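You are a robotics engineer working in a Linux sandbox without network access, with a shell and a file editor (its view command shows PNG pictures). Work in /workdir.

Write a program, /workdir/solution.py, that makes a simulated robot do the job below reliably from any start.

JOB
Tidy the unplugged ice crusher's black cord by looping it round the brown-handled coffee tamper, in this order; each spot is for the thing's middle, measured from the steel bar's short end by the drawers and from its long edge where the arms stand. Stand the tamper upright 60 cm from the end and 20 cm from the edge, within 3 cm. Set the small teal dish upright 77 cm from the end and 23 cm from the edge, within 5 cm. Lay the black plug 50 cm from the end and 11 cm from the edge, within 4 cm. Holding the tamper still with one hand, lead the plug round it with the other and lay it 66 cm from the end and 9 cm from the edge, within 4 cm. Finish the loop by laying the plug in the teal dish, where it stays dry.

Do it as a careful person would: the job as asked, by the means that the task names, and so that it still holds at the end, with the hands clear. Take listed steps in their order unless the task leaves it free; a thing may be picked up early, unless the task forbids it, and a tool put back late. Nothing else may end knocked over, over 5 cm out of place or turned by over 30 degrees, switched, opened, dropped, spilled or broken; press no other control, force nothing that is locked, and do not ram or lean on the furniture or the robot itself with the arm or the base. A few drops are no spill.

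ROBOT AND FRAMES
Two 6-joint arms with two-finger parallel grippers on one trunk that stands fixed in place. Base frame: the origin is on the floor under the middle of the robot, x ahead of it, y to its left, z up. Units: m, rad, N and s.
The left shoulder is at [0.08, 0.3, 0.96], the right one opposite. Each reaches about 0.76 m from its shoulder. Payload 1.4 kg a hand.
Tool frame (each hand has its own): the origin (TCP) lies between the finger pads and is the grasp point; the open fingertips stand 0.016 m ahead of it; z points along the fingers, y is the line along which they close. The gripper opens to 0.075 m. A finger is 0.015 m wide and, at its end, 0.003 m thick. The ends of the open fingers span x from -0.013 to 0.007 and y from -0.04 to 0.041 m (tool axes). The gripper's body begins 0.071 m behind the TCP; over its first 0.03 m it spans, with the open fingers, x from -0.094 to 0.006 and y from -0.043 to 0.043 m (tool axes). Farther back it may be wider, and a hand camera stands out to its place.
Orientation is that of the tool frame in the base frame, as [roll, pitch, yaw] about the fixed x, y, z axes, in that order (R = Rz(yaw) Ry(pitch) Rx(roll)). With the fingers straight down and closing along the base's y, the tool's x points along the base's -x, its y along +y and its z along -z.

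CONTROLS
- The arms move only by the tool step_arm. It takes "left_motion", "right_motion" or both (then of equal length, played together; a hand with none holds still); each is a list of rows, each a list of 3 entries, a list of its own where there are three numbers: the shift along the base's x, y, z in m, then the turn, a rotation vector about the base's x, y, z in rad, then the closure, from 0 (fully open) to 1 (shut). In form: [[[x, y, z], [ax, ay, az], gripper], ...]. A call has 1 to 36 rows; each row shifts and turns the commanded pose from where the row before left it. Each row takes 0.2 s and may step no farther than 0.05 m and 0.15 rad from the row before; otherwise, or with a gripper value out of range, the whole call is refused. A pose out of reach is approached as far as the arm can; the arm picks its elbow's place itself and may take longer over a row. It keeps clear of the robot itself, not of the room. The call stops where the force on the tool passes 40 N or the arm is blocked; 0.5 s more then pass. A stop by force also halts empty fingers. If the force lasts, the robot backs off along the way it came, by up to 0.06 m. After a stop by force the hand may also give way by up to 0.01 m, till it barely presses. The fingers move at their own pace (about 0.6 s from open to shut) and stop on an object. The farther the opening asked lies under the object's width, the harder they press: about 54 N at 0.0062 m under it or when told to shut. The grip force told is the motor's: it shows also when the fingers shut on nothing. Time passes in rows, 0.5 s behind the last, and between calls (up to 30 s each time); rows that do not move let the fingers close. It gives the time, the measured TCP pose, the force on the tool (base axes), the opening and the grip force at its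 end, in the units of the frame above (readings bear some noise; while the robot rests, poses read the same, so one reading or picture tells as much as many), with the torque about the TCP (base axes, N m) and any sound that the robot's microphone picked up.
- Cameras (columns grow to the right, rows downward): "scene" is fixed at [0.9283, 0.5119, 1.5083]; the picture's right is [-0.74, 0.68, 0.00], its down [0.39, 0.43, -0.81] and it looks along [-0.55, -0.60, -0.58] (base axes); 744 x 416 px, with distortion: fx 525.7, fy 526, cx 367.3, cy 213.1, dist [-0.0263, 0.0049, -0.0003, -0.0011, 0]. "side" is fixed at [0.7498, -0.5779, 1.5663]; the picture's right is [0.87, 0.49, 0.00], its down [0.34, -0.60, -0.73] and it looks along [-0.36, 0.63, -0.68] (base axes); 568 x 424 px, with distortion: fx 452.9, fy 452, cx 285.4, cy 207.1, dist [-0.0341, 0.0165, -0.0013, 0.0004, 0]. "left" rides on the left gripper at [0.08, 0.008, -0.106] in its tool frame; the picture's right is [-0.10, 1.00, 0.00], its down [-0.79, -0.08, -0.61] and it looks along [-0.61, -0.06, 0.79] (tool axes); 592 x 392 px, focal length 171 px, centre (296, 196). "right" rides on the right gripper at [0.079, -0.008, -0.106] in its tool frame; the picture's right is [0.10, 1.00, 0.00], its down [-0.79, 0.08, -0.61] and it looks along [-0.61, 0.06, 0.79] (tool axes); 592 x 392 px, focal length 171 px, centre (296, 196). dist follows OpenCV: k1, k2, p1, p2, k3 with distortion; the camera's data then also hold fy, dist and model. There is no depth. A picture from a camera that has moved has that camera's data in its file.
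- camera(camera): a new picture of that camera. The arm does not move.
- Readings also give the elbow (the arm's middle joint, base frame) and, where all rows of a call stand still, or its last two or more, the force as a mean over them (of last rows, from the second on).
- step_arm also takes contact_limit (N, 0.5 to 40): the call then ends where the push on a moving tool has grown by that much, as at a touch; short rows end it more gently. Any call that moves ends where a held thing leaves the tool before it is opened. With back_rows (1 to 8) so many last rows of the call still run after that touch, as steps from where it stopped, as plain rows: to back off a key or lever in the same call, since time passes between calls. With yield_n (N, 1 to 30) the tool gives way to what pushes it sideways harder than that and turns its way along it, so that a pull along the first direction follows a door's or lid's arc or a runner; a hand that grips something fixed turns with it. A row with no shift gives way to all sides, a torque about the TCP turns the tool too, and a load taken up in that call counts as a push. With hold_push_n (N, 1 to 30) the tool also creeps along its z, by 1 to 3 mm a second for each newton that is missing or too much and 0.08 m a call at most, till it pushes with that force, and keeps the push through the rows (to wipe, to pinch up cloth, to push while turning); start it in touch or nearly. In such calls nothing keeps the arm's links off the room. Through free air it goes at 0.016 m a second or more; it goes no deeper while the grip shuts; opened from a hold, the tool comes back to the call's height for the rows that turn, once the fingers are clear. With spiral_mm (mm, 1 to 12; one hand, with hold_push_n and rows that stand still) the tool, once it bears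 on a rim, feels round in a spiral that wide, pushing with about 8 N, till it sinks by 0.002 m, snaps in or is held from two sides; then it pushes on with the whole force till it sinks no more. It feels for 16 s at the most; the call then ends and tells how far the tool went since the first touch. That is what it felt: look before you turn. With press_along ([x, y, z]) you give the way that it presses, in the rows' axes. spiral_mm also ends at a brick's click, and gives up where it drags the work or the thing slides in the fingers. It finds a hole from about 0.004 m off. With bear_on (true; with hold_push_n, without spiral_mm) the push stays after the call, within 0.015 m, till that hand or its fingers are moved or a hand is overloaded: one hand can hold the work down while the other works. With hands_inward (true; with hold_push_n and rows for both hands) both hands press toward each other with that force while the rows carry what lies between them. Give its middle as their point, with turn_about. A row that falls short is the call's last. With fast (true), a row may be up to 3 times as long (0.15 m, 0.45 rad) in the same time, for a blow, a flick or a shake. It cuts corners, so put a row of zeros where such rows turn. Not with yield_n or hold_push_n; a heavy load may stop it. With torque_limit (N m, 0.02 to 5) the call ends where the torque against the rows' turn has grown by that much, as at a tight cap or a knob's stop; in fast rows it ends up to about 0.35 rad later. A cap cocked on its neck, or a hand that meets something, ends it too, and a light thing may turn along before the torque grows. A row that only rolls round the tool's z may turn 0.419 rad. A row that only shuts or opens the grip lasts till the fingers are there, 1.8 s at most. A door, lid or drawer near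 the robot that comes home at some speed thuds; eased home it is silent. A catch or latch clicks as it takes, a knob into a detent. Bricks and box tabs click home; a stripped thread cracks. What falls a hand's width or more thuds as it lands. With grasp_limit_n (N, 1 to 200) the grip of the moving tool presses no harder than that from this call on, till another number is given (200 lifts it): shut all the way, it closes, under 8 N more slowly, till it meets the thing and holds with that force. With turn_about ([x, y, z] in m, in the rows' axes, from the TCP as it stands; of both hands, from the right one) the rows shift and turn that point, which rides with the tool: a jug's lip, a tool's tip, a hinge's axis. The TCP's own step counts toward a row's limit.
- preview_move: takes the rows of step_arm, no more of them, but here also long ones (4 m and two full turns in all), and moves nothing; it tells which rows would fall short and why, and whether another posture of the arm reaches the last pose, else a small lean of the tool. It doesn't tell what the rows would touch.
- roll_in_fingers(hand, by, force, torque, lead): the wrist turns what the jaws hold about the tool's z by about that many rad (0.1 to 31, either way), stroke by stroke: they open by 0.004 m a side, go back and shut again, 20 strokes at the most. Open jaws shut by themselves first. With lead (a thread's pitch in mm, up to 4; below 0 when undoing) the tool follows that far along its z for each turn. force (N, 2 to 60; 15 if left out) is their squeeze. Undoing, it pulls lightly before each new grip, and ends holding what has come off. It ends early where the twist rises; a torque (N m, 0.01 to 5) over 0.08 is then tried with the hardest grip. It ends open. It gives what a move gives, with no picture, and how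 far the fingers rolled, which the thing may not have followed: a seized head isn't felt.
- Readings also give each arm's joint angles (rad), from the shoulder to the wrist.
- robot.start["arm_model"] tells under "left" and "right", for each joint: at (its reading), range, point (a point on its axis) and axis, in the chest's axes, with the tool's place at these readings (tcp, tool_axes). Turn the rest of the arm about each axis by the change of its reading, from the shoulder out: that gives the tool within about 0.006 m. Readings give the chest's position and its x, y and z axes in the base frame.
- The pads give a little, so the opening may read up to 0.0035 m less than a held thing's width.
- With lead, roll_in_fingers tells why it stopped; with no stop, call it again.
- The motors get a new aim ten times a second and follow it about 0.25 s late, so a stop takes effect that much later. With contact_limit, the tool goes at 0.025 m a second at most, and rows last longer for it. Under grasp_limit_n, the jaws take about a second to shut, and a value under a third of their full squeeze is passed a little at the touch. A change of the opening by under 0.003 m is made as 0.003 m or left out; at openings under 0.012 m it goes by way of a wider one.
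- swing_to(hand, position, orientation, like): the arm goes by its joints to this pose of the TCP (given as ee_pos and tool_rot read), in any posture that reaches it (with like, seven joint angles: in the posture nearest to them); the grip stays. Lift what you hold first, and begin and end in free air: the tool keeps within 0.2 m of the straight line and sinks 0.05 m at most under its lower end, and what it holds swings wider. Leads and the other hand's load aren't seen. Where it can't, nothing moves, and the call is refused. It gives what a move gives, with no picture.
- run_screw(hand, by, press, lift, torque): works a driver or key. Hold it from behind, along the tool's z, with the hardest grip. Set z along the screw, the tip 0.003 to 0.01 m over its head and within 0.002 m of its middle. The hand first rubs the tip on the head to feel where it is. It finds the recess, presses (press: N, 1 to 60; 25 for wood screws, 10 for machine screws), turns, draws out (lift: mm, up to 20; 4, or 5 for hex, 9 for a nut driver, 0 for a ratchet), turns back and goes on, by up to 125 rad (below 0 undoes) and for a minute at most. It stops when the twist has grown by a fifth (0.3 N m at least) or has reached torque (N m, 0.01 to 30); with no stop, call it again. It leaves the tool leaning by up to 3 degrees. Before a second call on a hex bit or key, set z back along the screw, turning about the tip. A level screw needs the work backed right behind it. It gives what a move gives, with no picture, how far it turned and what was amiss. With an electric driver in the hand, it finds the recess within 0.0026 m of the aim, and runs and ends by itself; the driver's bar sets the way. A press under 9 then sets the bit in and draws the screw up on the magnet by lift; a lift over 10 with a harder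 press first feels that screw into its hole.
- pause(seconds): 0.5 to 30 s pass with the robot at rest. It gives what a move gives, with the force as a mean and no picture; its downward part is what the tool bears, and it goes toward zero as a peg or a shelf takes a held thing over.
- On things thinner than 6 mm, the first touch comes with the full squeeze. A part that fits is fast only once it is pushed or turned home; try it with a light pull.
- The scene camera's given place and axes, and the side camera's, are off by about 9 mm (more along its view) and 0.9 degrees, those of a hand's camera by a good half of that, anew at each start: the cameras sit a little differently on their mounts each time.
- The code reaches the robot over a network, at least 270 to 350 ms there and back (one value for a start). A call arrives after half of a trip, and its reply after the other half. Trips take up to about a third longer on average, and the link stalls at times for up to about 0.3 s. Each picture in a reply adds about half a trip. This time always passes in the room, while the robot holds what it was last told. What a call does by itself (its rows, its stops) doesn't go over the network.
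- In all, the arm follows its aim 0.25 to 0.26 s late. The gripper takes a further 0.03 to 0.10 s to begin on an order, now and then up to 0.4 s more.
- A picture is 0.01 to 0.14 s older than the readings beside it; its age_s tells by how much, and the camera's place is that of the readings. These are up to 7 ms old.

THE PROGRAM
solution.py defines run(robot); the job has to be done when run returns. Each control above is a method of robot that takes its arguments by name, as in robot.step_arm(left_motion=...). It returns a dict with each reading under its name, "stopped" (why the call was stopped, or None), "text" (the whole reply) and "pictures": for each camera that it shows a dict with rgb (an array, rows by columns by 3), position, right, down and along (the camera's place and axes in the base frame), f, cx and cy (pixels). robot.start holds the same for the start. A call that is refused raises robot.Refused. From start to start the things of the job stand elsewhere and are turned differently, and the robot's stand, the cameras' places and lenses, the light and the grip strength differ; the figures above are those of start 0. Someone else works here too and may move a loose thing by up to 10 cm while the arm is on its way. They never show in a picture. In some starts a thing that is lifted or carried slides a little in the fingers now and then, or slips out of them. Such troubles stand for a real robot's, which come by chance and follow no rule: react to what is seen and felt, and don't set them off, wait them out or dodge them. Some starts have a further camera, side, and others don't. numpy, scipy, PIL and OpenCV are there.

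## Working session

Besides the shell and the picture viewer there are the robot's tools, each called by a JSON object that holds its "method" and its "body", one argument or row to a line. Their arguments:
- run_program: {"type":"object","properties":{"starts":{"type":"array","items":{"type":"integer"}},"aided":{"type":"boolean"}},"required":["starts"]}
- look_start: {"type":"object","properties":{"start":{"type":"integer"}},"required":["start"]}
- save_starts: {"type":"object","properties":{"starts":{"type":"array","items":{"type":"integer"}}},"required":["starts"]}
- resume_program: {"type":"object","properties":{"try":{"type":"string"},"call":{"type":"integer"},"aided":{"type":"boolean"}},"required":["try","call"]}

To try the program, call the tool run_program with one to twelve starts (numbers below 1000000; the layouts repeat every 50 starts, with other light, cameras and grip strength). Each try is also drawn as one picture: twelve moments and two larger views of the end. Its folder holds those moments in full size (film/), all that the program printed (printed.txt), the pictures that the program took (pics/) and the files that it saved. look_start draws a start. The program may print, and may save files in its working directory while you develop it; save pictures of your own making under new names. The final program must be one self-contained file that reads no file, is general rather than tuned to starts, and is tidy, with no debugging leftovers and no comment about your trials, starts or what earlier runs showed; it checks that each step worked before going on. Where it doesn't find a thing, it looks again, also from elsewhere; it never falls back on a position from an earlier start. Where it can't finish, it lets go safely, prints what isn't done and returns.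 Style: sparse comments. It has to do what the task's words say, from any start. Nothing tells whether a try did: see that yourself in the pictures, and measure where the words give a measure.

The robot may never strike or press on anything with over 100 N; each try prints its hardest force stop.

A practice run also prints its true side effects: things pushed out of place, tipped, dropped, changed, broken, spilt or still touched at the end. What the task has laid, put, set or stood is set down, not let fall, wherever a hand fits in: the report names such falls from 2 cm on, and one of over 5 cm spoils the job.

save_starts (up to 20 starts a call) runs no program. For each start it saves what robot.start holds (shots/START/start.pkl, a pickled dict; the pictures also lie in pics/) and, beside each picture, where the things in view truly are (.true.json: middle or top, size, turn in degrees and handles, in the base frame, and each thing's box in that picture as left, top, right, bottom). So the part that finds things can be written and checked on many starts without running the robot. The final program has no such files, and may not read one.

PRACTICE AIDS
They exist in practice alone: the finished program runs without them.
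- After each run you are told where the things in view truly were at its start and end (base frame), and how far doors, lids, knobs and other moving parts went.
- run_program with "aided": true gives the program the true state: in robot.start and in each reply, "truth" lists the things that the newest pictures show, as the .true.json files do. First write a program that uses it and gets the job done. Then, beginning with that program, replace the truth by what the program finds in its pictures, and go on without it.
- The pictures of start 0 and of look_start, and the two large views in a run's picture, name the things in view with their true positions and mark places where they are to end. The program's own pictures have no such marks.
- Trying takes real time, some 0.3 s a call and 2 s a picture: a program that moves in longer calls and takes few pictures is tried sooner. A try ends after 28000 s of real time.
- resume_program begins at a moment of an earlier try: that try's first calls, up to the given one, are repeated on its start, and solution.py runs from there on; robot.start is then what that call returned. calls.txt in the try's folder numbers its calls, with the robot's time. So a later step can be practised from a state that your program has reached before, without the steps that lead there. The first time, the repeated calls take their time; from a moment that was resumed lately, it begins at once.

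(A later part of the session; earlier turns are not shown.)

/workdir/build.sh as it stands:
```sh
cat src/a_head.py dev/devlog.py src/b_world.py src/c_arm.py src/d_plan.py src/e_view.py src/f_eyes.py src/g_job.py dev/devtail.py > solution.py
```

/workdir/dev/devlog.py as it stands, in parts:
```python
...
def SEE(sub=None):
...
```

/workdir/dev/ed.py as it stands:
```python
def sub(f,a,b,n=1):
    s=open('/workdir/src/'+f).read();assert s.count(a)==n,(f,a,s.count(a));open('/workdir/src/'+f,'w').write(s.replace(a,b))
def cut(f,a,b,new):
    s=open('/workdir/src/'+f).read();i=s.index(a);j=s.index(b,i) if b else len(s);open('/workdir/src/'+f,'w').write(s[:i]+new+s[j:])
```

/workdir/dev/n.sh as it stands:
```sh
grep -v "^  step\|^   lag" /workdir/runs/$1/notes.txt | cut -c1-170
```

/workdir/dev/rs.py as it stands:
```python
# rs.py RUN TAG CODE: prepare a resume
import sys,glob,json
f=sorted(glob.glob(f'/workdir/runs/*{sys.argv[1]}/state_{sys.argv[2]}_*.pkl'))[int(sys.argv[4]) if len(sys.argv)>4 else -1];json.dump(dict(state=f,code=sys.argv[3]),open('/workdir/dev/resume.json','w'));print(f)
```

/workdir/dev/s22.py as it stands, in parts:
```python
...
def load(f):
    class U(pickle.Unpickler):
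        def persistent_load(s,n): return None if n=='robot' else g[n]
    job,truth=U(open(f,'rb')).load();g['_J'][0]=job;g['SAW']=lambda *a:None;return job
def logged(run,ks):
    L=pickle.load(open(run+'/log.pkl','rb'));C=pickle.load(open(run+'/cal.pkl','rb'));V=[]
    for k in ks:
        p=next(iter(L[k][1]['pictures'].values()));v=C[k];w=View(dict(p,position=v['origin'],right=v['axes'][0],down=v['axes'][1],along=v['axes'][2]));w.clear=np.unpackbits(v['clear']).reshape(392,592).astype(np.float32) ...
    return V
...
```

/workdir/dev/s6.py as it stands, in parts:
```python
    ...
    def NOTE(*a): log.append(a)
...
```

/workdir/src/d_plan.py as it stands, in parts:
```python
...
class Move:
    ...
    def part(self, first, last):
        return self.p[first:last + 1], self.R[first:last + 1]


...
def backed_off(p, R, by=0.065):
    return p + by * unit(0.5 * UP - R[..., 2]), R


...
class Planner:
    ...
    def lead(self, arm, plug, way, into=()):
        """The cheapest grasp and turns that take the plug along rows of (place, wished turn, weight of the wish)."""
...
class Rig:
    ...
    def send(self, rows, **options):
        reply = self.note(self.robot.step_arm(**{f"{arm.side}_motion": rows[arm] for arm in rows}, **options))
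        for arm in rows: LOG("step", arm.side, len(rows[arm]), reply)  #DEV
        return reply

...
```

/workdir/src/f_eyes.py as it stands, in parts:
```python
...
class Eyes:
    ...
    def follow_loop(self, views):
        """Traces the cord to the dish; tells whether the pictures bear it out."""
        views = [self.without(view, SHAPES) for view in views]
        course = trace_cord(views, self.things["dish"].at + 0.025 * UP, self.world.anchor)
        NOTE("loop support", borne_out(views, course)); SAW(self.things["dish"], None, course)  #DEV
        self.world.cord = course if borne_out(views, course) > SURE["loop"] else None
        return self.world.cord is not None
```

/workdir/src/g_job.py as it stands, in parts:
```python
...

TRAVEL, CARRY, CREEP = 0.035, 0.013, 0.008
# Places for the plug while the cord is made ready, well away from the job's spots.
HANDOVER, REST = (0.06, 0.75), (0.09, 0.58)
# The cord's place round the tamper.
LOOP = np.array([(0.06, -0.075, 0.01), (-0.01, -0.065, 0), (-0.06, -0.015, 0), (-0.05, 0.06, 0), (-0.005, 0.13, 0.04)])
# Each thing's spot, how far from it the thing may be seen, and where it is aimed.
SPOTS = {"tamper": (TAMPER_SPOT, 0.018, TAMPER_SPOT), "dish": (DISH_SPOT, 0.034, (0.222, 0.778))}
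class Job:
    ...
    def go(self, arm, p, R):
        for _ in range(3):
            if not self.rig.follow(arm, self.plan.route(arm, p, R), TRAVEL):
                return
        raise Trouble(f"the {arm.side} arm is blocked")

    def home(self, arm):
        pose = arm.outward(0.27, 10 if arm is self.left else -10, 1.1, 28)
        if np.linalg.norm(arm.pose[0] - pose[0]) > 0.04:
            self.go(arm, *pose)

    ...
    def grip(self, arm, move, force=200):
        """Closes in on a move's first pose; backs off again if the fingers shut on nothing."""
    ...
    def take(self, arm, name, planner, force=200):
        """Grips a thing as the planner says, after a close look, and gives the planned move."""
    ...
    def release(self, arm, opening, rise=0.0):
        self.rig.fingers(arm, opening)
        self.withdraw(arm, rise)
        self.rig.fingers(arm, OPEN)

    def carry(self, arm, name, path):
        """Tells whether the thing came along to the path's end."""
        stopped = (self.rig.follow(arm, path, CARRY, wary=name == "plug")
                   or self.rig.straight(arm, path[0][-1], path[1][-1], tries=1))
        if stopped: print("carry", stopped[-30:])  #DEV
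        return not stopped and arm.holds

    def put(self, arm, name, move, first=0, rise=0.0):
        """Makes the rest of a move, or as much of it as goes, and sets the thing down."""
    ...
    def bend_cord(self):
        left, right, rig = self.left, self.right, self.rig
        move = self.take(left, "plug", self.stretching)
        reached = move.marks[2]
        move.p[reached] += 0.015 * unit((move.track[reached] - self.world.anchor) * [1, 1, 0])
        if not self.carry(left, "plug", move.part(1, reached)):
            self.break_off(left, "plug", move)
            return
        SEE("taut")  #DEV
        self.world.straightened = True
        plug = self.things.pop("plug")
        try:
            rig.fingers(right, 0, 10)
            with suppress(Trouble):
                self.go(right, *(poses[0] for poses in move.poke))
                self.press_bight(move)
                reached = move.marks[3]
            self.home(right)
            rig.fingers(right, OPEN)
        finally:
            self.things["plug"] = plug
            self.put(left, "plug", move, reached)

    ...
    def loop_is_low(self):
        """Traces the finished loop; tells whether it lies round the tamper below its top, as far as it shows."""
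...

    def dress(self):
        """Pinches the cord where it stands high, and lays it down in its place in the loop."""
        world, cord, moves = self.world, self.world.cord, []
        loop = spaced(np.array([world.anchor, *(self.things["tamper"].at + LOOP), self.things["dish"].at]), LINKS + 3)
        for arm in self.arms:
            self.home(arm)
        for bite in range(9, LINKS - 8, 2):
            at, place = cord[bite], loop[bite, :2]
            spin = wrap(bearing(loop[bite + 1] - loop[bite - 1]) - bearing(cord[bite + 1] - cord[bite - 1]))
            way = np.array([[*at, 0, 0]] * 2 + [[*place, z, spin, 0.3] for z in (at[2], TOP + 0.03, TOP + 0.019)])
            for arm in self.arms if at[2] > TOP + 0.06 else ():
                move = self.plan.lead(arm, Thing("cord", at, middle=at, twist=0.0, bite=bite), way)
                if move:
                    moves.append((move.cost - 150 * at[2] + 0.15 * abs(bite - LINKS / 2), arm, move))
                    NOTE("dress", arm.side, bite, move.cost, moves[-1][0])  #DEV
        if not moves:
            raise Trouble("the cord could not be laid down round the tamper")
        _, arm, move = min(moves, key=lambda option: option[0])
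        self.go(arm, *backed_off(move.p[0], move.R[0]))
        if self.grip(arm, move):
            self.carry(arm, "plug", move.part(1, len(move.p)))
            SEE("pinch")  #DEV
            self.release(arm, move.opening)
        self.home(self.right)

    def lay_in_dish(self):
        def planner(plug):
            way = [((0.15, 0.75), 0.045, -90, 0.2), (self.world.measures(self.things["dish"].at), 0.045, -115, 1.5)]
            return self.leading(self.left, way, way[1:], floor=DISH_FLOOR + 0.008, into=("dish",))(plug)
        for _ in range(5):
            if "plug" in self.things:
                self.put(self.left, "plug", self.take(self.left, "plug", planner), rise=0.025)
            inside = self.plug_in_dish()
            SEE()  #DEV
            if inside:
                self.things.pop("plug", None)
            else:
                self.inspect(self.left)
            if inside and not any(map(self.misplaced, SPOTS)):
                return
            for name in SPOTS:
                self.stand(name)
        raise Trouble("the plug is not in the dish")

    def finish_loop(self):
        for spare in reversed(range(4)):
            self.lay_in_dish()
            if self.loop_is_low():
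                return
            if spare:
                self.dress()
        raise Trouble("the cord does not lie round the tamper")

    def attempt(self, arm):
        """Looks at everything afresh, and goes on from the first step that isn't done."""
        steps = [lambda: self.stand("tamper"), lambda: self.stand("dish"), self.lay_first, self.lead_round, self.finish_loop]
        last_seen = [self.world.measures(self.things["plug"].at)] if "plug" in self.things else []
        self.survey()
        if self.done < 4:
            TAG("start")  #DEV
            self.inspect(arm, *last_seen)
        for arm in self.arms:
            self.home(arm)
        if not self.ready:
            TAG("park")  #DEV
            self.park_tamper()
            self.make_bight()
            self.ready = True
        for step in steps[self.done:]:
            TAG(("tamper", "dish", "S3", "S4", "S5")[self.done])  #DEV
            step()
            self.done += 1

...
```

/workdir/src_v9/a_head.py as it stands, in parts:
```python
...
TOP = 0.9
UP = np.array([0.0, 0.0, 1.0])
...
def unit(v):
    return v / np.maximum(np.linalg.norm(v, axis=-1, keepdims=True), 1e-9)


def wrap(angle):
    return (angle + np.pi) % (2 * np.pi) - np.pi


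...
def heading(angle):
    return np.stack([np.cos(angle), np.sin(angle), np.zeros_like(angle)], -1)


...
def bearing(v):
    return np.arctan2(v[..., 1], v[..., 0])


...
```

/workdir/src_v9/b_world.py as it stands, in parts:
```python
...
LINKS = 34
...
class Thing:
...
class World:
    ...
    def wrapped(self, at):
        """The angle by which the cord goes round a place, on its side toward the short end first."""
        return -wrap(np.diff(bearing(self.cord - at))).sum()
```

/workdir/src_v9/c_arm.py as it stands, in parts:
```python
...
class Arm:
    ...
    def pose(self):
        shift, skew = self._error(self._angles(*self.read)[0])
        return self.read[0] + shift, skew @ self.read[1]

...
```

{"method": "resume_program", "body": {
  "try": "runs/047_start262",
  "call": 264,
  "aided": true
}}

```text
start 262: the program ran to its end; ended at 725 s after 124 calls; force stops 0; side effects: none; picture: runs/048_start262/film.png
truly, at the start (base frame, m): coffee tamper middle [0.49, -0.011, 0.944], turned -141.0 degrees; steel bar top top [0.78, 0.45, 0.9], turned -90.0 degrees; olive dish middle [0.618, 0.172, 0.918], turned -47.0 degrees; ice crusher plug middle [0.659, -0.305, 0.919], turned 83.0 degrees; copper jigger middle [0.5, -0.4, 0.943], turned 90.0 degrees; juice carton middle [0.512, 0.328, 0.596], turned -89.0 degrees; spoon drawer middle [0.623, -0.4, 0.722], slid to 0.0 (shut 0.0, open 0.46); juice carton middle [0.515, 0.238, 0.596], turned -92.0 degrees; ice crusher cord middle [0.703, -0.234, 0.953]; ice maker flap middle [0.391, 0.665, 0.671], turned to -0.0 degrees (shut 0.0, open 95.0)
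truly, at the end (base frame, m): coffee tamper middle [0.609, -0.086, 0.944], turned -138.0 degrees; steel bar top top [0.78, 0.45, 0.9], turned -90.0 degrees; olive dish middle [0.63, 0.083, 0.918], turned -62.0 degrees; ice crusher plug middle [0.637, 0.091, 0.927], turned -7.0 degrees; ice crusher cord middle [0.63, -0.052, 0.969]; ice crusher middle [0.845, -0.1, 1.06], turned 90.0 degrees; ice crusher hopper drawer middle [0.877, -0.1, 1.161], slid to 0.0 (shut 0.0, open 0.17); crushed ice bin middle [0.889, -0.1, 0.973], turned 90.0 degrees
truly, parts that move: spoon drawer slides from 0 (shut) to 460 (open) mm: 0 at the start, 0 to 0 on the way, 0 at the end; ice maker flap turns from 0 (shut) to 95 (open) degrees: -0 at the start, -0 to -0 on the way, -0 at the end; ice crusher hopper drawer slides from 0 (shut) to 170 (open) mm: 0 at the start, 0 to 0 on the way, 0 at the end
loop right 110 128 -117 79
loop right 78 81 -117 54
arch [224 640] 166
loop right 114 132 -117 84
loop right 100 111 241 69
Stopped: the cord does not lie round the tamper
S5 true [232 784  27] tamper [204 607] dish [225 776]
```

```bash
cd /workdir; sh dev/n.sh 048_start262 | grep -v "^twists\|^saw" | cut -c1-120 | head -60; cat dev/sc.py | head -20; S=320 python3 dev/sc.py 048_start262:pinch,S5
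```

```text
rim 0.478 inside 0.825 support 0.302
S5 true [233 783  28] tamper [203 607] dish [225 789]
loop support 0.411
wrap -117.0 0.023
dress right 9 19.328 -125.026
dress left 21 5.931 -147.141
dress right 21 8.21 -144.862
dress left 23 2.822 -148.932
dress right 23 5.732 -146.021
dress left 25 1.315 -148.593
dress right 25 5.904 -144.004
rim 0.875 inside 0.957 support 0.235
S5 true [230 778  37] tamper [203 607] dish [229 793]
loop support 0.45
wrap -117.0 0.01
dress right 9 10.611 -133.56
dress left 17 11.065 -135.011
dress right 17 8.822 -137.254
dress left 19 5.473 -138.507
rim 0.674 inside 1.203 support 0.425
S5 true [187 752  28] tamper [204 607] dish [200 757]
plan dish left 0.023 tilt 27.0 y [ 0.772 -0.446  0.454]
rim 0.513 inside 0.869 support 0.242
S5 true [227 776  27] tamper [204 607] dish [231 781]
loop support 0.401
wrap -117.0 0.032
dress right 9 18.264 -126.143
dress left 19 14.696 -139.802
dress left 21 5.62 -148.199
dress right 21 8.502 -145.317
dress left 23 2.43 -150.191
dress right 23 5.804 -146.816
dress left 25 2.041 -148.856
dress right 25 5.374 -145.523
rim 0.857 inside 1.083 support 0.388
S5 true [232 784  27] tamper [204 607] dish [225 776]
loop support 0.393
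wrap 241.0 0.006
# sc.py RUN[:tagfilter]... : enlarged crops round the cord from the scene pictures (and steep hand views with H=1)
from pp import *
ims=[];S=int(os.environ.get('S',210))
for a in sys.argv[1:]:
    run,_,flt=a.partition(':');run=glob.glob(f'/workdir/runs/*{run}')[-1]
    L=pickle.load(open(run+'/log.pkl','rb'));C=pickle.load(open(run+'/cal.pkl','rb'));c=None
    for k,e in enumerate(L):
        for t in e[1].get('truth') or []:
            if t['name']=='steel bar top': c=np.array([t['top'][0]-.375,t['top'][1]-1.143,TOP])
    if c is None: c=np.array(json.load(open(run+'/origin.json'))+[TOP])
    for k,e in enumerate(L):
        if k==0 or flt and not any(e[0].startswith(f) or f==str(k) for f in flt.split(',')): continue
        cam,p=next(iter(e[1]['pictures'].items()))
        if cam=='scene' and not os.environ.get('H'):
            q=proj(p,c+[.18,.56,.03])[0];r=.27*p['f']/np.linalg.norm(c+[.18,.56,.03]-p['position'])
            im=cv2.warpAffine(p['rgb'],np.array([[S/r/2,0,S/2-q[0]*S/r/2],[0,S/r/2,S*.42-q[1]*S/r/2]]),(S,int(S*.84)),flags=cv2.INTER_CUBIC)
        elif cam!='scene' and os.environ.get('H') and k in C and (C[k]['origin'][2]>1.12 or str(k) in flt.split(',')):
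            v=C[k];w=View(dict(p,position=v['origin'],right=v['axes'][0],down=v['axes'][1],along=v['axes'][2]))
            P=c+grid(np.linspace(.38,-.04,int(S*.76)),np.linspace(.85,.3,S),[.01]);im=View.sample(p['rgb'],w.project(P).reshape(-1,S,2))
        else: continue
```

View /workdir/view/m.png

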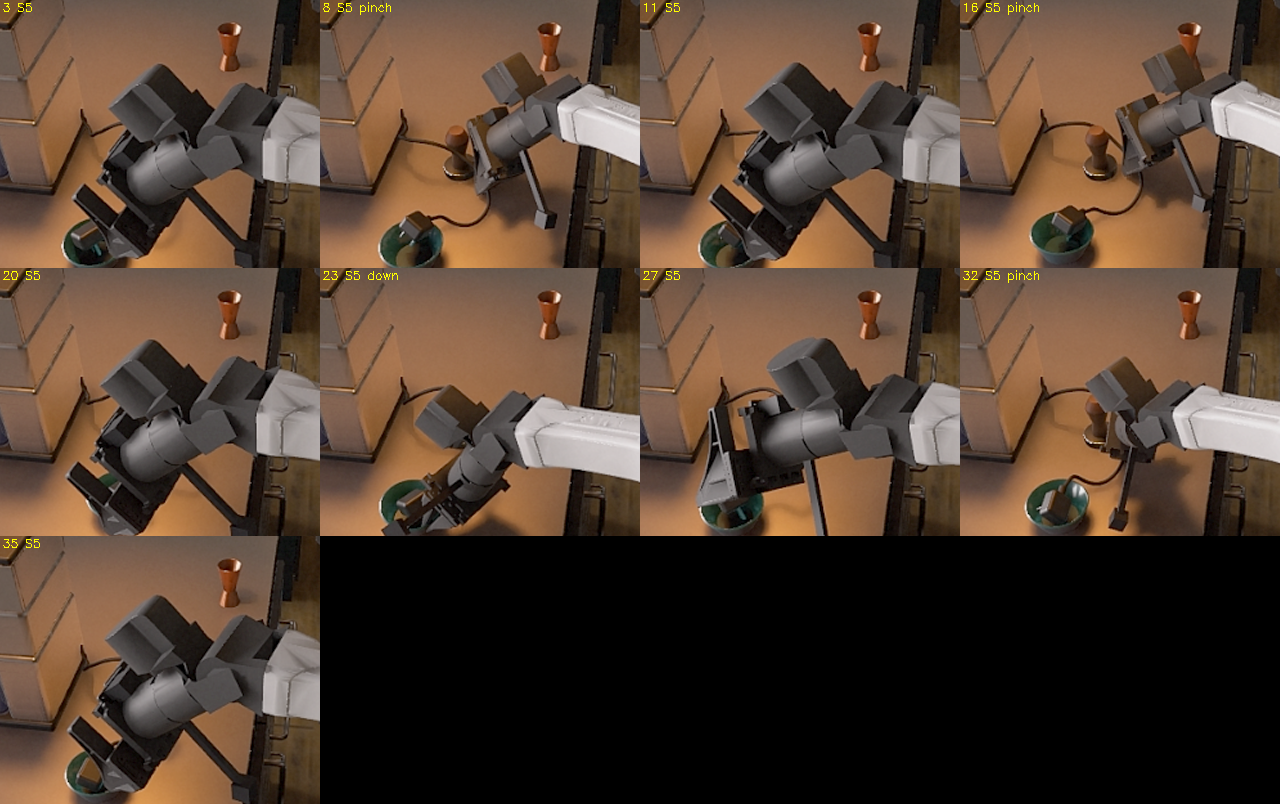

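```bash
cd /workdir; S=320 python3 dev/sc.py 047_start262:bend,S3,S4,S5 047_start266:bend,S3,S4,S5; cat dev/s31.py | head -30; cat dev/devlog.py
```

```text
from pp import *
import re
rows=[]
for run in sorted(sum((glob.glob(f'/workdir/runs/{a}*') for a in sys.argv[1:]),[])):
    try: L=pickle.load(open(run+'/log.pkl','rb'));C=pickle.load(open(run+'/cal.pkl','rb'))
    except Exception: continue
    out={};tw={}
    for e in L:
        T={t['name']:t for t in e[1].get('truth') or []}
        if 'ice crusher cord' in T and 'scene' in e[1]['pictures']: out[e[0]]=round(1000*(T['ice crusher cord']['centre'][2]-TOP))
    for k in sorted(C):
        for s in C[k]['saw']:
            if s['course'] is not None: tw[L[k][0]]=(round(np.degrees(s['twist'])),round(np.degrees(np.arctan2(s['axes'][2,0],s['axes'][2,2]))))
    if 'S5' not in out or 'start' not in tw: continue
    n=int(run.split('start')[-1])
    rows.append((n%50,n,[out.get(t,-1) for t in('start','bend','S3','S4','S5 down','S5')],[tw[t] for t in tw if t[0]!='S']))
for r in sorted(rows): print('%2d %3d'%r[:2],' '.join('%3d'%x for x in r[2]),' '.join('%d/%d'%t for t in r[3]))
import pickle, time
_LOG=[]; _TRUTH={}; _OUT=open('notes.txt','w'); _LAST=[None]; _CAL={}; _TAG=['']; _NOW=[()]; _J=[None]; _OUTS={}
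NAMES={'tamper':'coffee tamper','dish':'olive dish','plug':'ice crusher plug','jigger':'copper jigger'}
def LOG(kind,who,n,reply):
    _N[0]+=kind!='start' and not(kind=='step' and _LAST[0] and _LAST[0]['text']==reply['text'])
    for t in reply.get('truth') or []: _TRUTH[t['name']]=t
    if kind=='pic': _LOG.append((_TAG[0],reply,_LAST[0])); _NOW[0]=[t['name'] for t in reply.get('truth') or []]
    else:
        _LAST[0]={k:v for k,v in reply.items() if k not in('pictures','arm_model')}
        if kind=='start': _LOG.append(('start',reply,_LAST[0]))
        extra=[l for l in reply['text'].split('\n') if not l.startswith(('left_','right_','clock','chest','left joints','right joints','pictures'))]
        if who: NOTE(' ',kind,who,n,'t',reply['clock'],reply[who+'_ee_pos'],'F',reply[who+'_force'],'w',reply[who+'_gripper_width'],reply[who+'_grip_force'],reply['stopped'] or '',*extra)
def NOTE(*a):
    print(*[np.round(x,3) if isinstance(x,(np.ndarray,float)) else x for x in a],file=_OUT,flush=True)
_N=[0]
class _P(pickle.Pickler):
    def persistent_id(s,o):
        if isinstance(o,type) and globals().get(o.__name__) is o and o.__module__==__name__: return o.__name__
        if o is _J[0].rig.robot: return 'robot'
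def TAG(t):
    _TAG[0]=t; NOTE('==',t,'call',_N[0])
    if t in('park','hand0','hand1','bend','S3','S4','S5'):
        for c in _J[0].eyes.cameras.values(): c.fingers=[np.mean(c.fingers,0)]*len(c.fingers)
        _P(open(f'state_{t}_{_N[0]}.pkl','wb')).dump((_J[0],_TRUTH))
def KEEP(w,arm):
    _CAL[len(_LOG)-1]=dict(origin=w.origin,axes=w.axes,clear=np.packbits(w.clear>0),turned=w.turned,support=w.support,pose=arm.pose,saw=[])
def UV(at): return (_J[0].world.measures(np.array(at))*1000).round().astype(int)
def SAW(th,old,course=None):
    k=max(_CAL);_CAL[k]['saw'].append(dict(th.__dict__,course=course,old=old and old.at));e=''
    if NAMES[th.name] in _NOW[0]: e='err '+str(((th.at-_TRUTH[NAMES[th.name]]['centre'])[:2]*1000).round())
    NOTE('saw',k,th.name,round(th.score,2),UV(th.at),'was',old and UV(old.at),'' if th.twist is None else round(np.degrees(th.twist)),e)
def SEE(sub=None):
    j=_J[0];tag=_TAG[0]
    if sub: _TAG[0]=tag+' '+sub
    j.rig.picture('scene');_TAG[0]=tag
    if sub=='down' and tag=='S5' and _TRUTH: print('arch',UV(_TRUTH['ice crusher cord']['centre']),round(2000*(_TRUTH['ice crusher cord']['centre'][2]-TOP)))
    if sub: return
    p=j.things.get('plug');a=[tag,UV(p.at),'th',round(np.degrees(p.twist))] if p else [tag]
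    if _TRUTH:
        c=_TRUTH['steel bar top']['top'];o=np.array([c[0]-.375,c[1]-1.143,TOP]);f=lambda n:((np.array(_TRUTH[NAMES[n]]['centre'])-o)*1000).round().astype(int)
        a+=['true',f('plug')]+(['tamper',f('tamper')[:2],'dish',f('dish')[:2]] if tag=='S5' else [])
    elif tag=='S5': a+=['tamper',UV(j.things['tamper'].at),'dish',UV(j.things['dish'].at)]
    NOTE(*a)
    if tag[0]=='S': _OUTS[tag]=a
    else: print(*a)
def DUMP(): [print(*a) for a in _OUTS.values()];pickle.dump(_LOG,open("log.pkl","wb"));pickle.dump(_CAL,open("cal.pkl","wb"))
```

View /workdir/view/m.png

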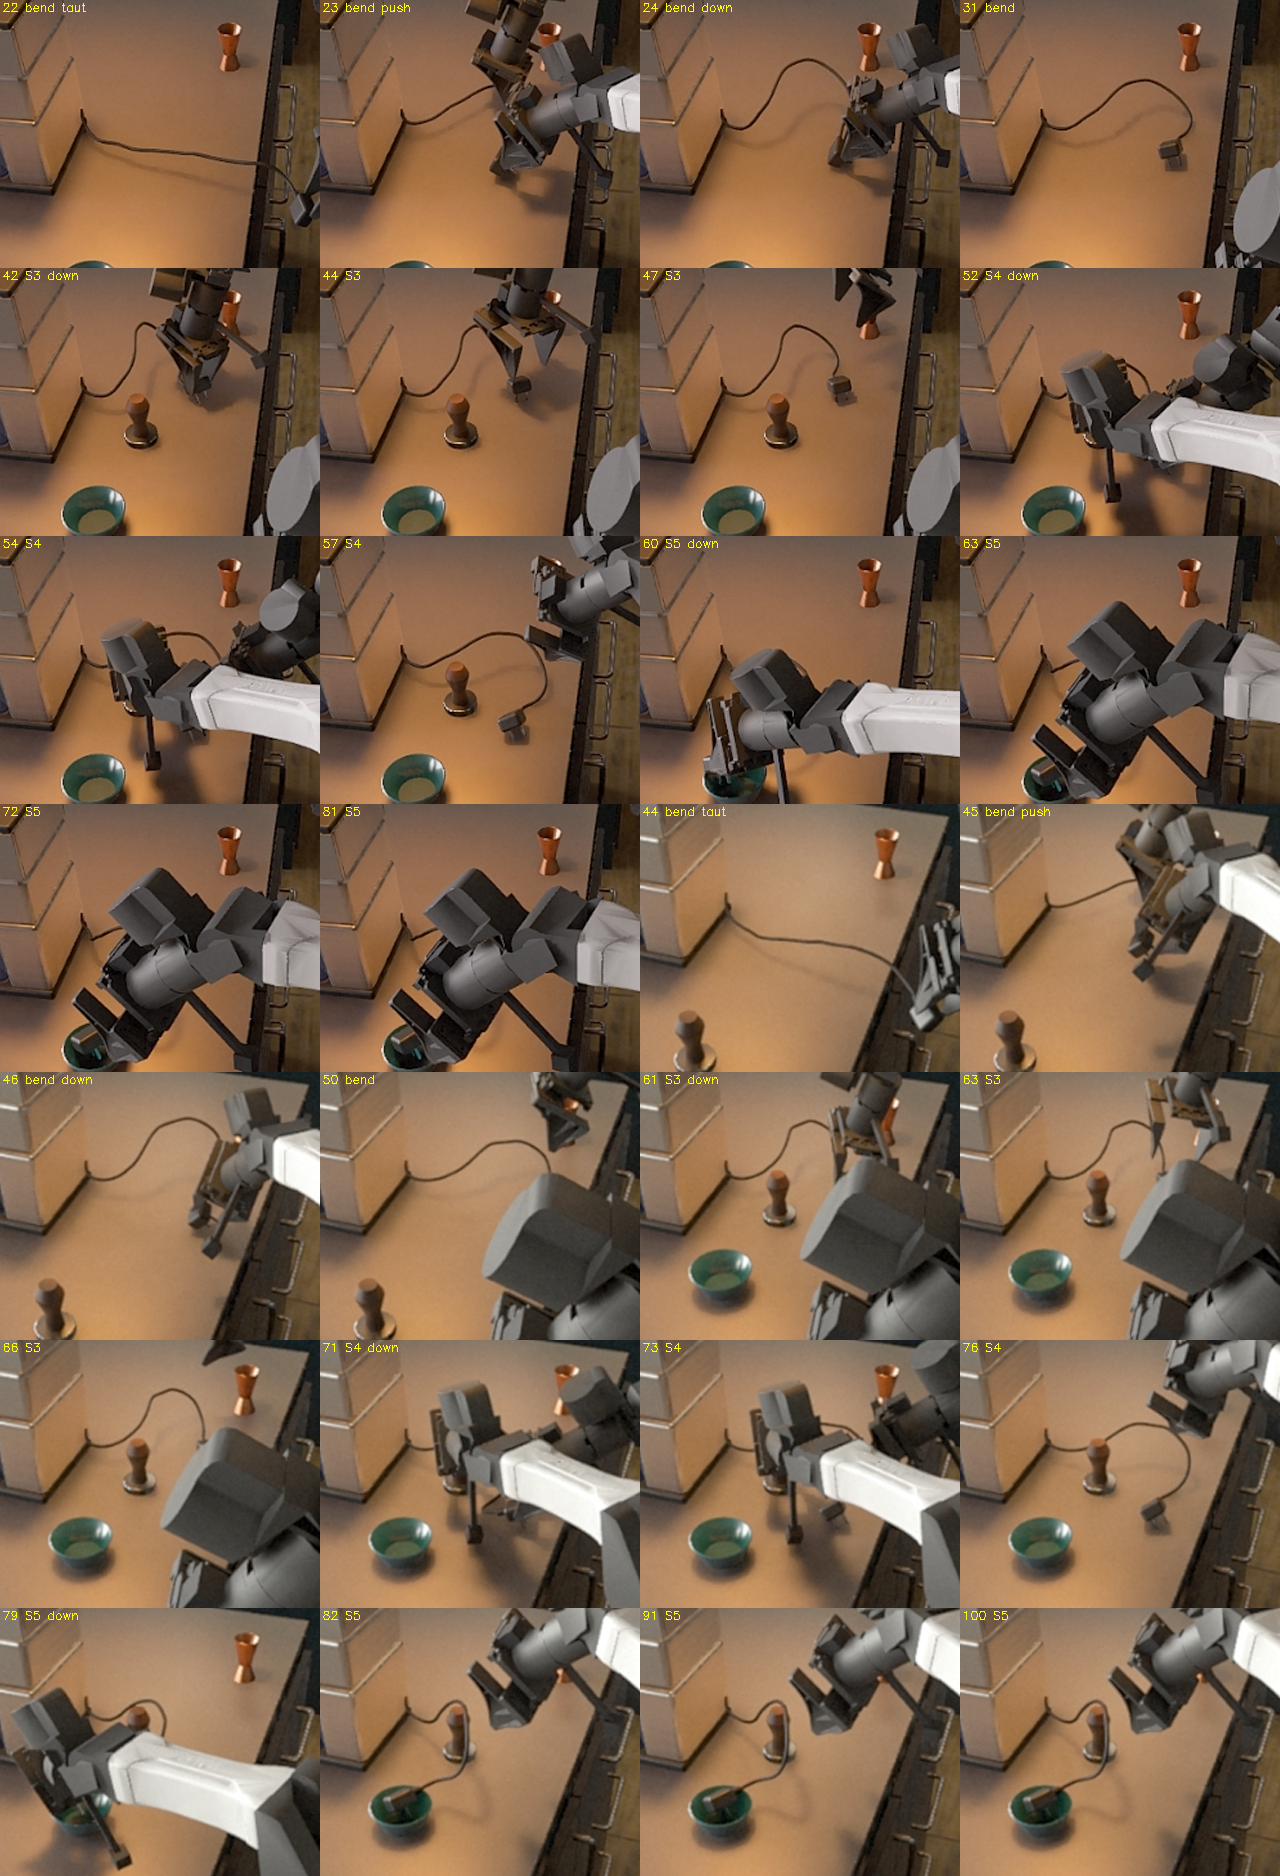

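```bash
cd /workdir; python3 - <<'E'
import sys;sys.path.insert(0,'/workdir/dev')
from ed import *
sub('g_job.py','move.p[reached] += 0.015 * unit(','move.p[reached] += PULL * unit(')
sub('g_job.py','TRAVEL, CARRY, CREEP = 0.035, 0.013, 0.008\n','TRAVEL, CARRY, CREEP = 0.035, 0.013, 0.008\nPULL = 0.015\n')
E
sh build.sh; cat > /tmp/code.py <<'E'
left=job.left
move=job.take(left,"plug",job.stretching)
reached=move.marks[2]
job.carry(left,"plug",move.part(1,reached))
out=unit((move.track[reached]-job.world.anchor)*[1,1,0])
for k in range(5):
    SEE("taut")
    r=job.rig.send({left:[[(0.006*out).tolist(),[0,0,0],1.0]]*2})
    print(k,round((left.pose[0]-move.p[reached])@out,4),round(np.array(r['left_force'])@out,1),left.width,_TRUTH['ice crusher']['centre'] if 'ice crusher' in _TRUTH else 0)
SEE("taut")
job.rig.send({left:[[(-0.006*out).tolist(),[0,0,0],1.0]]*10})
job.put(left,"plug",move,reached)
job.home(left)
SEE("after");print(_TRUTH['ice crusher cord']['centre'])
E
python3 dev/rs.py 047_start262 bend "$(cat /tmp/code.py)"
```

```text
/workdir/runs/047_start262/state_bend_69.pkl
```

{"method": "resume_program", "body": {
  "try": "runs/047_start262",
  "call": 69,
  "aided": true
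}}

```text
start 262: the program ran to its end; ended at 195 s after 39 calls; force stops 0; side effects: none; picture: runs/049_start262/film.png
truly, at the start (base frame, m): coffee tamper middle [0.49, -0.011, 0.944], turned -141.0 degrees; steel bar top top [0.78, 0.45, 0.9], turned -90.0 degrees; olive dish middle [0.618, 0.172, 0.918], turned -47.0 degrees; ice crusher plug middle [0.659, -0.305, 0.919], turned 83.0 degrees; copper jigger middle [0.5, -0.4, 0.943], turned 90.0 degrees; juice carton middle [0.512, 0.328, 0.596], turned -89.0 degrees; spoon drawer middle [0.623, -0.4, 0.722], slid to 0.0 (shut 0.0, open 0.46); juice carton middle [0.515, 0.238, 0.596], turned -92.0 degrees; ice crusher cord middle [0.703, -0.234, 0.953]; ice maker flap middle [0.391, 0.665, 0.671], turned to -0.0 degrees (shut 0.0, open 95.0)
truly, at the end (base frame, m): coffee tamper middle [0.504, 0.256, 0.944], turned -138.0 degrees; steel bar top top [0.78, 0.45, 0.9], turned -90.0 degrees; olive dish middle [0.618, 0.172, 0.918], turned -47.0 degrees; ice crusher plug middle [0.492, -0.122, 0.919], turned 20.0 degrees; copper jigger middle [0.5, -0.4, 0.943], turned 90.0 degrees; ice crusher cord middle [0.597, -0.169, 0.956]
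truly, parts that move: spoon drawer slides from 0 (shut) to 460 (open) mm: 0 at the start, 0 to 0 on the way, 0 at the end; ice maker flap turns from 0 (shut) to 95 (open) degrees: -0 at the start, -0 to -0 on the way, -0 at the end; ice crusher hopper drawer slides from 0 (shut) to 170 (open) mm: 0 at the start, 0 to 0 on the way, 0 at the end
0 0.0069 -6.5 0.04 [0.845, -0.1, 1.06]
1 0.0162 -6.1 0.04 [0.845, -0.1, 1.06]
2 0.0239 -7.6 0.0392 [0.845, -0.1, 1.06]
3 0.0318 -9.4 0.0392 [0.845, -0.1, 1.06]
4 0.0378 -10.8 0.0392 [0.845, -0.1, 1.06]
[0.597, -0.169, 0.956]
```

```bash
cd /workdir; S=420 python3 dev/sc.py 049_start262:bend
```

```text
(no output)
```

View /workdir/view/m.png

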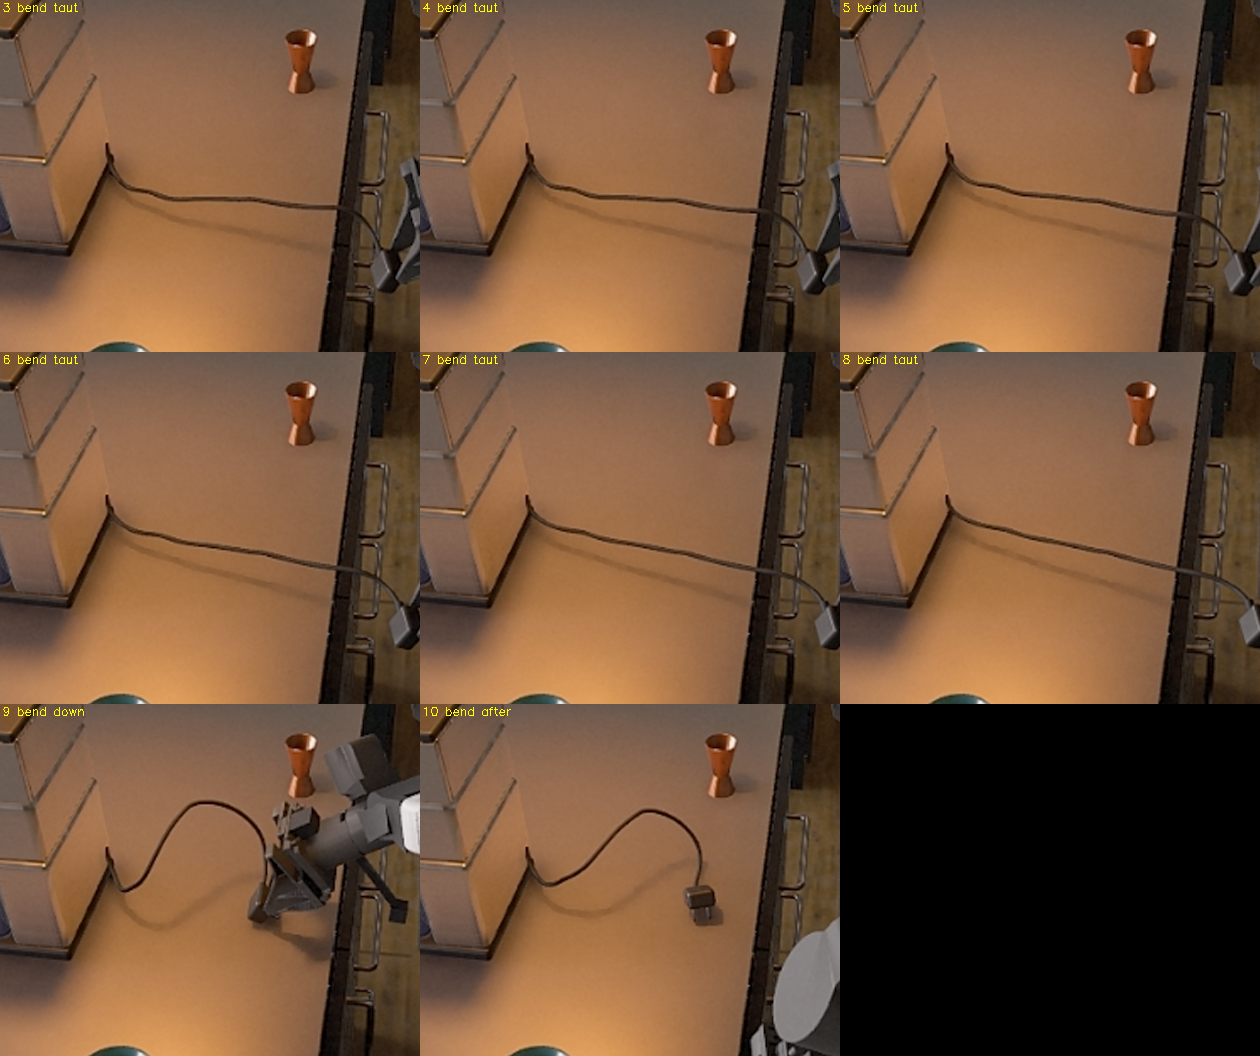

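```bash
cd /workdir; for r in 043_start279 044_start279 045_start279 046_start279; do echo == $r; cat runs/$r/printed.txt | cut -c1-140 | head -14; done; diff runs/044_start279/solution.py runs/045_start279/solution.py | head -40; OMP_NUM_THREADS=1 python3 dev/s31.py 03 04 | head -70
```

```text
== 043_start279
start [248 373] th 394 true [245 377  21]
hand0 [176 704] th 177 true [171 690  22]
carry fell short
hand1 [140 687] th 184 true [134 689  21]
carry fell short
hand2 [ 96 657] th 165 true [ 90 658  18]
carry fell short
hand3 [ 67 615] th 124 true [ 64 620  18]
carry fell short
bend [ 99 613] th 85 true [ 94 617  20]
hand0 [ 75 707] th 33 true [ 71 712  18]
bend [ 94 586] th -56 true [ 90 592  18]
arch [221 615] 114
S3 [113 494] th -37 true [109 499  18]
== 044_start279
helix 146 [59. 85. 64. 13.  7.] r -3 44
helix 136 [63. 92. 79. 23.  6.] r 47 50
helix 171 [66. 93. 79. 20.  4.] r 60 50
helix 136 [68. 89. 76. 26.  5.] r 33 48
arch [214 620] 120
S3 [114 498] th -57 true [115 502  21]
S4 [ 84 656] th -97 true [ 79 659  20]
S5 [232 777] th -116 true [226 759  34] tamper [202 599] dish [228 777]
== 045_start279
helix 146 [56. 84. 63. 20.  8.] r 11 44
helix 141 [56. 75. 65. 12.  2.] r 19 43
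helix 140 [65. 73. 64. 14.  3.] r -3 44
helix 137 [86. 83. 55.  7.  3.] r -2 42
arch [222 622] 120
S3 [119 490] th -41 true [118 496  20]
S4 [ 78 655] th -76 true [ 76 660  21]
S5 [228 777] th -89 true [236 780  28] tamper [202 598] dish [227 784]
== 046_start279
arch [218 622] 98
sup 0.38 [ 41.  54.  70.  89. 108. 108. 104.  89.  66.  41.  31.] wrap -121 [211 640] 73
sup 0.44 [ 49.  60.  78.  93. 102. 101.  83.  62.  40.  39.  39.] wrap -118 [207 632] 63
sup 0.4 [57. 66. 84. 89. 84. 64. 45. 31. 24. 24. 31.] wrap 242 [204 620] 52
S5 true [220 784  35] tamper [203 599] dish [223 798]
1419c1419
<         if plug.score < SURE["plug"] or apart(plug.at, dish) + 2 * max(plug.middle[2] - TOP - 0.036, 0) < 0.034:
---
>         if plug.score < SURE["plug"] + 0.045 or apart(plug.at, dish) + 2 * max(plug.middle[2] - TOP - 0.036, 0) < 0.034:
1844c1844
<             moves = {arm: self.rolling(arm, np.sign(twist))(self.things["plug"]) for arm in self.arms}
---
>             moves = {arm: self.rolling(arm, -np.sign(twist))(self.things["plug"]) for arm in self.arms}
1846c1846
<             self.move(arm, "plug", self.rolling(arm, np.sign(twist)))
---
>             self.move(arm, "plug", self.rolling(arm, -np.sign(twist)))AttributeError: 'NoneType' object has no attribute 'degrees'

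The above exception was the direct cause of the following exception:

Traceback (most recent call last):
  File "/workdir/dev/s31.py", line 13, in <module>
    if s['course'] is not None: tw[L[k][0]]=(round(np.degrees(s['twist'])),round(np.degrees(np.arctan2(s['axes'][2,0],s['axes'][2,2]))))
                                                   ~~~~~~~~~~^^^^^^^^^^^^
TypeError: loop of ufunc does not support argument 0 of type NoneType which has no callable degrees method
```

```bash
cd /workdir; python3 - <<'E'
import sys;sys.path.insert(0,'/workdir/dev')
from ed import *
sub('g_job.py','move.p[reached] += PULL * unit(','move.p[reached] += 0.015 * unit(')
sub('g_job.py','PULL = 0.015\n','')
E
sh build.sh; cat > dev/s35.py <<'E'
import sys;sys.path.insert(0,'/workdir/dev')
from s22 import *
g['NOTE']=lambda *a:None
for r,st,ks in (('262','264',(73,74,75)),('266','335',(92,93,94))):
    run=f'/workdir/runs/047_start{r}';job=load(run+f'/state_S5_{st}.pkl');V=logged(run,ks)
    job.eyes.follow_loop(V);world=job.world;cord=world.cord;t=job.things['tamper'].at
    print(world.anchor-t,job.things['dish'].at-t,np.linalg.norm(np.diff(cord,axis=0),axis=1).round(4)[:3],len(cord),job.right.base-t,job.left.base-t)
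    for bite in range(13,21):
      at=cord[bite]
      for arm in job.arms:
        out=[]
        for place in ((-.02,-.05),(-.04,-.04),(-.05,-.02),(-.055,0)):
            place=(t[:2]+place)
            spin = wrap(bearing(np.cross(UP,np.r_[t[:2]-place,0])) - bearing(cord[bite + 1] - cord[bite - 1]))
            way = np.array([[*at, 0, 0]] * 2 + [[*place, z, spin, 0.3] for z in (at[2], TOP + 0.03, TOP + 0.022)])
            th=Thing("cord", at, middle=at, twist=0.0, bite=bite)
            m=job.plan.lead(arm,th,way);out.append(m and (round(m.cost,1),round(np.degrees(spin)),round(np.degrees(m.spins[-1]))))
        if any(out): print(bite,(1000*(at-t)).round(),arm.side,*out)
E
OMP_NUM_THREADS=1 python3 dev/s35.py | sed 's/np.float64//g'
```

```text
[ 0.12137433 -0.08053557  0.05      ] [0.020919   0.18168927 0.        ] [0.0122 0.0122 0.0122] 36 [-0.547959   -0.21073557  0.0191    ] [-0.547959    0.38926443  0.0191    ]
17 [ -0.  20. 117.] right None ((12.9), -3, 50) None None
18 [ -9.  28. 119.] right None ((12.7), -3, 50) None None
20 [-25.  46. 122.] left None None None ((10.3), -34, 20)
20 [-25.  46. 122.] right None ((9.7), 11, 60) None None
[ 0.12542833 -0.07201149  0.05      ] [0.0178759  0.17721862 0.        ] [0.0122 0.0122 0.0122] 36 [-0.542905   -0.14581149  0.0192    ] [-0.542905    0.45418851  0.0192    ]
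20 [-40.  66. 134.] right None ((8.1), 16, 60) None None
```

```bash
cd /workdir; sed -i 's/(at\[2\], TOP + 0.03, TOP + 0.022)/(at[2], TOP + 0.04, TOP + 0.034)/' dev/s35.py; OMP_NUM_THREADS=1 python3 dev/s35.py | sed 's/np.float64//g'; grep -n "tamper" src/e_view.py src/f_eyes.py | head -5; sed -n 1,30p src/c_arm.py
```

```text
[ 0.12137433 -0.08053557  0.05      ] [0.020919   0.18168927 0.        ] [0.0122 0.0122 0.0122] 36 [-0.547959   -0.21073557  0.0191    ] [-0.547959    0.38926443  0.0191    ]
16 [  9.  12. 116.] right ((8.5), 11, -30) ((8.3), -12, -30) ((11.0), -35, -10) None
17 [ -0.  20. 117.] right ((7.7), 20, -40) ((7.4), -3, -30) ((9.2), -27, 0) ((8.6), -48, 0)
18 [ -9.  28. 119.] right ((7.4), 20, -30) ((7.2), -3, -30) ((8.0), -27, 0) ((6.6), -48, 0)
19 [-18.  36. 120.] right ((6.0), 25, -30) ((5.8), 1, -50) ((6.0), -22, 0) ((4.4), -44, 0)
20 [-25.  46. 122.] left None ((5.2), 11, -20) ((5.5), -13, -40) ((5.6), -34, -50)
20 [-25.  46. 122.] right ((4.6), 34, -20) ((4.3), 11, -30) ((5.1), -13, 0) ((3.5), -34, 0)
[ 0.12542833 -0.07201149  0.05      ] [0.0178759  0.17721862 0.        ] [0.0122 0.0122 0.0122] 36 [-0.542905   -0.14581149  0.0192    ] [-0.542905    0.45418851  0.0192    ]
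15 [ -4.  20. 118.] right ((7.7), 11, -30) ((7.6), -12, -50) ((13.1), -35, -60) None
16 [-13.  28. 122.] right ((6.4), 21, -30) ((5.7), -2, -50) ((8.0), -25, -70) None
17 [-21.  36. 126.] right ((4.3), 25, -30) ((4.1), 2, -50) ((5.0), -21, -70) ((4.9), -43, 0)
18 [-28.  45. 130.] right ((3.1), 34, -20) ((3.0), 11, -20) ((4.5), -12, -60) ((3.7), -34, 10)
19 [-34.  55. 134.] left None None ((4.8), -7, -30) ((4.4), -29, -70)
19 [-34.  55. 134.] right ((2.8), 39, -20) ((2.5), 16, -20) ((4.6), -7, -20) ((3.6), -29, 10)
20 [-40.  66. 134.] left None None None ((4.7), -29, -40)
20 [-40.  66. 134.] right ((3.0), 39, -20) ((2.6), 16, -30) ((4.4), -7, -30) ((3.7), -29, 10)
src/f_eyes.py:12:SHAPES = {"tamper": [lathe((13, 13), (40, 10), (69, 18.6), (88, 11)), lathe((0, 27.5), (13, 27.5))],
src/f_eyes.py:16:TINTS = {"tamper": (-0.3, 0.3), "dish": (-1.0, -0.15), "jigger": (0.25, 1.0)}
src/f_eyes.py:289:SURE = {"tamper": 0.25, "dish": 0.22, "jigger": 0.3, "plug": 0.3, "crusher": 0.12, "cord": 0.39, "loop": 0.35, "overhang": 0.55}
src/f_eyes.py:358:            places = places[(apart(places, self.things["dish"].at) > 0.04) & (apart(places, self.things["tamper"].at) > 0.04)]
src/f_eyes.py:364:        score, middle, axes = find_plug([self.without(view, {"tamper", "jigger"}) for view in views], places, self.world.lip, twist)

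# ---------------------------------------------------------------- arms

FINGER_BALLS = np.array([(-0.003, 0.002, 0.008, 0.008), (-0.008, 0.005, -0.012, 0.013),
                         (-0.014, 0.011, -0.038, 0.02), (-0.012, 0.016, -0.06, 0.02),
                         (-0.045, 0.01, -0.058, 0.02), (-0.075, 0.01, -0.066, 0.017)])
HAND_BALLS = np.array([(x, y, -0.088, 0.027) for x in (-0.018, -0.07) for y in (-0.025, 0.025)]
                      + [(-0.044, 0, -0.125, 0.036), (-0.044, 0, -0.166, 0.045), (0.015, 0, -0.12, 0.013),
                         (0.045, 0, -0.12, 0.013), (0.086, -0.01, -0.114, 0.02), (0.086, 0.01, -0.114, 0.02)])
TIPS = 4


class Arm:
    """Kinematics in true poses, which differ from the readings by a bias in each joint."""

    def __init__(self, side, model, chest, read):
        used = [i for i, axis in enumerate(model["axis"]) if any(axis)]
        self.side = side
        self.at, self.limits = np.array(model["at"])[used], np.array(model["range"])[used]
        self.points, self.axes = np.array(model["point"])[used] + chest, unit(np.array(model["axis"])[used])
        self.tcp = np.array(model["tcp"]) + chest
        self.tool = Rotation.from_matrix(np.transpose(model["tool_axes"])).as_matrix()
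        at, axes = self.points, self.axes
        wrist = at[5] + axes[5] * ((at[4] - at[5]) @ axes[5])
        self.base, self.wrist = at[0], (wrist - self.tcp) @ self.tool
        self.links = np.linalg.norm([at[2] - at[1], at[3] - at[2], wrist - at[3]], axis=1)
        self.signs = np.sign([axes[0, 2], -1, -1, -1, axes[4] @ np.cross(self.tool[:, 2], axes[1]),
                              axes[5] @ self.tool[:, 2]])
        self.zero = self._chain(self.tcp, self.tool)[0]
        self.bias, self.drift, self.offset = np.zeros(6), np.zeros(3), np.zeros(3)
```

```bash
cd /workdir; python3 - <<'E'
import sys;sys.path.insert(0,'/workdir/dev')
from ed import *
cut('g_job.py','    def dress(self):','    def lay_in_dish(self):','''    def dress(self):
        """Pinches the cord's middle, lifts it over the tamper if need be, and lays it by the tamper's waist."""
        cord, tamper, moves = self.world.cord, self.things["tamper"], []
        for arm in self.arms:
            self.home(arm)
        for shift in range(-3, 5):
            bite, side = LINKS // 2 + shift, np.radians(205 - 13 * shift)
            at, place = cord[bite], tamper.at + 0.055 * heading(side)
            spin = wrap(side - np.pi / 2 - bearing(cord[bite + 1] - cord[bite - 1]))
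            top = max(at[2], TOP + (0.04 if self.world.wrapped(tamper.at) > 0 else tamper.height + 0.025))
            way = np.array([[*at, 0, 0], [*at[:2], top, 0, 0]] + [[*place[:2], z, spin, 0.3] for z in (top, TOP + 0.04, TOP + 0.034)])
            for arm in self.arms:
                move = self.plan.lead(arm, Thing("cord", at, middle=at, twist=0.0, bite=bite), way)
                if move:
                    moves.append((move.cost + 2 * abs(shift + 0.5), arm, move))
                    NOTE("dress", arm.side, bite, move.cost, moves[-1][0])  #DEV
        if moves:
            _, arm, move = min(moves, key=lambda option: option[0])
            self.go(arm, *backed_off(move.p[0], move.R[0]))
            if self.grip(arm, move):
                self.carry(arm, "plug", move.part(1, len(move.p)))
                SEE("pinch")  #DEV
                self.release(arm, move.opening)
            self.home(arm)
            SEE("dressed")  #DEV

''')
cut('g_job.py','    def finish_loop(self):','    def attempt(self, arm):','''    def finish_loop(self):
        for attempt in range(4):
            if attempt:
                self.dress()
            self.lay_in_dish()
            if self.loop_is_low():
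                return
        print("Not done: the plug lies in the dish, but the cord does not stay low round the tamper")

''')
cut('g_job.py',"# The cord's place round the tamper.","# Each thing's spot",'')
E
sh build.sh; python3 dev/rs.py 047_start262 S5 "job.finish_loop();job.stand_clear()" 1
```

```text
/workdir/runs/047_start262/state_S5_264.pkl
```

{"method": "resume_program", "body": {
  "try": "runs/047_start262",
  "call": 264,
  "aided": true
}}

```text
start 262: the program ran to its end; ended at 611 s after 53 calls; force stops 0; side effects: none; picture: runs/050_start262/film.png
truly, at the start (base frame, m): coffee tamper middle [0.49, -0.011, 0.944], turned -141.0 degrees; steel bar top top [0.78, 0.45, 0.9], turned -90.0 degrees; olive dish middle [0.618, 0.172, 0.918], turned -47.0 degrees; ice crusher plug middle [0.659, -0.305, 0.919], turned 83.0 degrees; copper jigger middle [0.5, -0.4, 0.943], turned 90.0 degrees; juice carton middle [0.512, 0.328, 0.596], turned -89.0 degrees; spoon drawer middle [0.623, -0.4, 0.722], slid to 0.0 (shut 0.0, open 0.46); juice carton middle [0.515, 0.238, 0.596], turned -92.0 degrees; ice crusher cord middle [0.703, -0.234, 0.953]; ice maker flap middle [0.391, 0.665, 0.671], turned to -0.0 degrees (shut 0.0, open 95.0)
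truly, at the end (base frame, m): coffee tamper middle [0.608, -0.086, 0.944], turned -138.0 degrees; steel bar top top [0.78, 0.45, 0.9], turned -90.0 degrees; olive dish middle [0.618, 0.073, 0.918], turned -50.0 degrees; ice crusher plug middle [0.622, 0.081, 0.926], turned -159.0 degrees; copper jigger middle [0.5, -0.4, 0.943], turned 90.0 degrees; ice crusher cord middle [0.609, -0.068, 0.969]; lid middle [0.515, 0.238, 0.711], turned -92.0 degrees
truly, parts that move: spoon drawer slides from 0 (shut) to 460 (open) mm: 0 at the start, 0 to 0 on the way, 0 at the end; ice maker flap turns from 0 (shut) to 95 (open) degrees: -0 at the start, -0 to -0 on the way, -0 at the end; ice crusher hopper drawer slides from 0 (shut) to 170 (open) mm: 0 at the start, 0 to 0 on the way, 0 at the end
loop right 106 122 -114 79
S5 true [217 774  26] tamper [203 607] dish [213 766]
```

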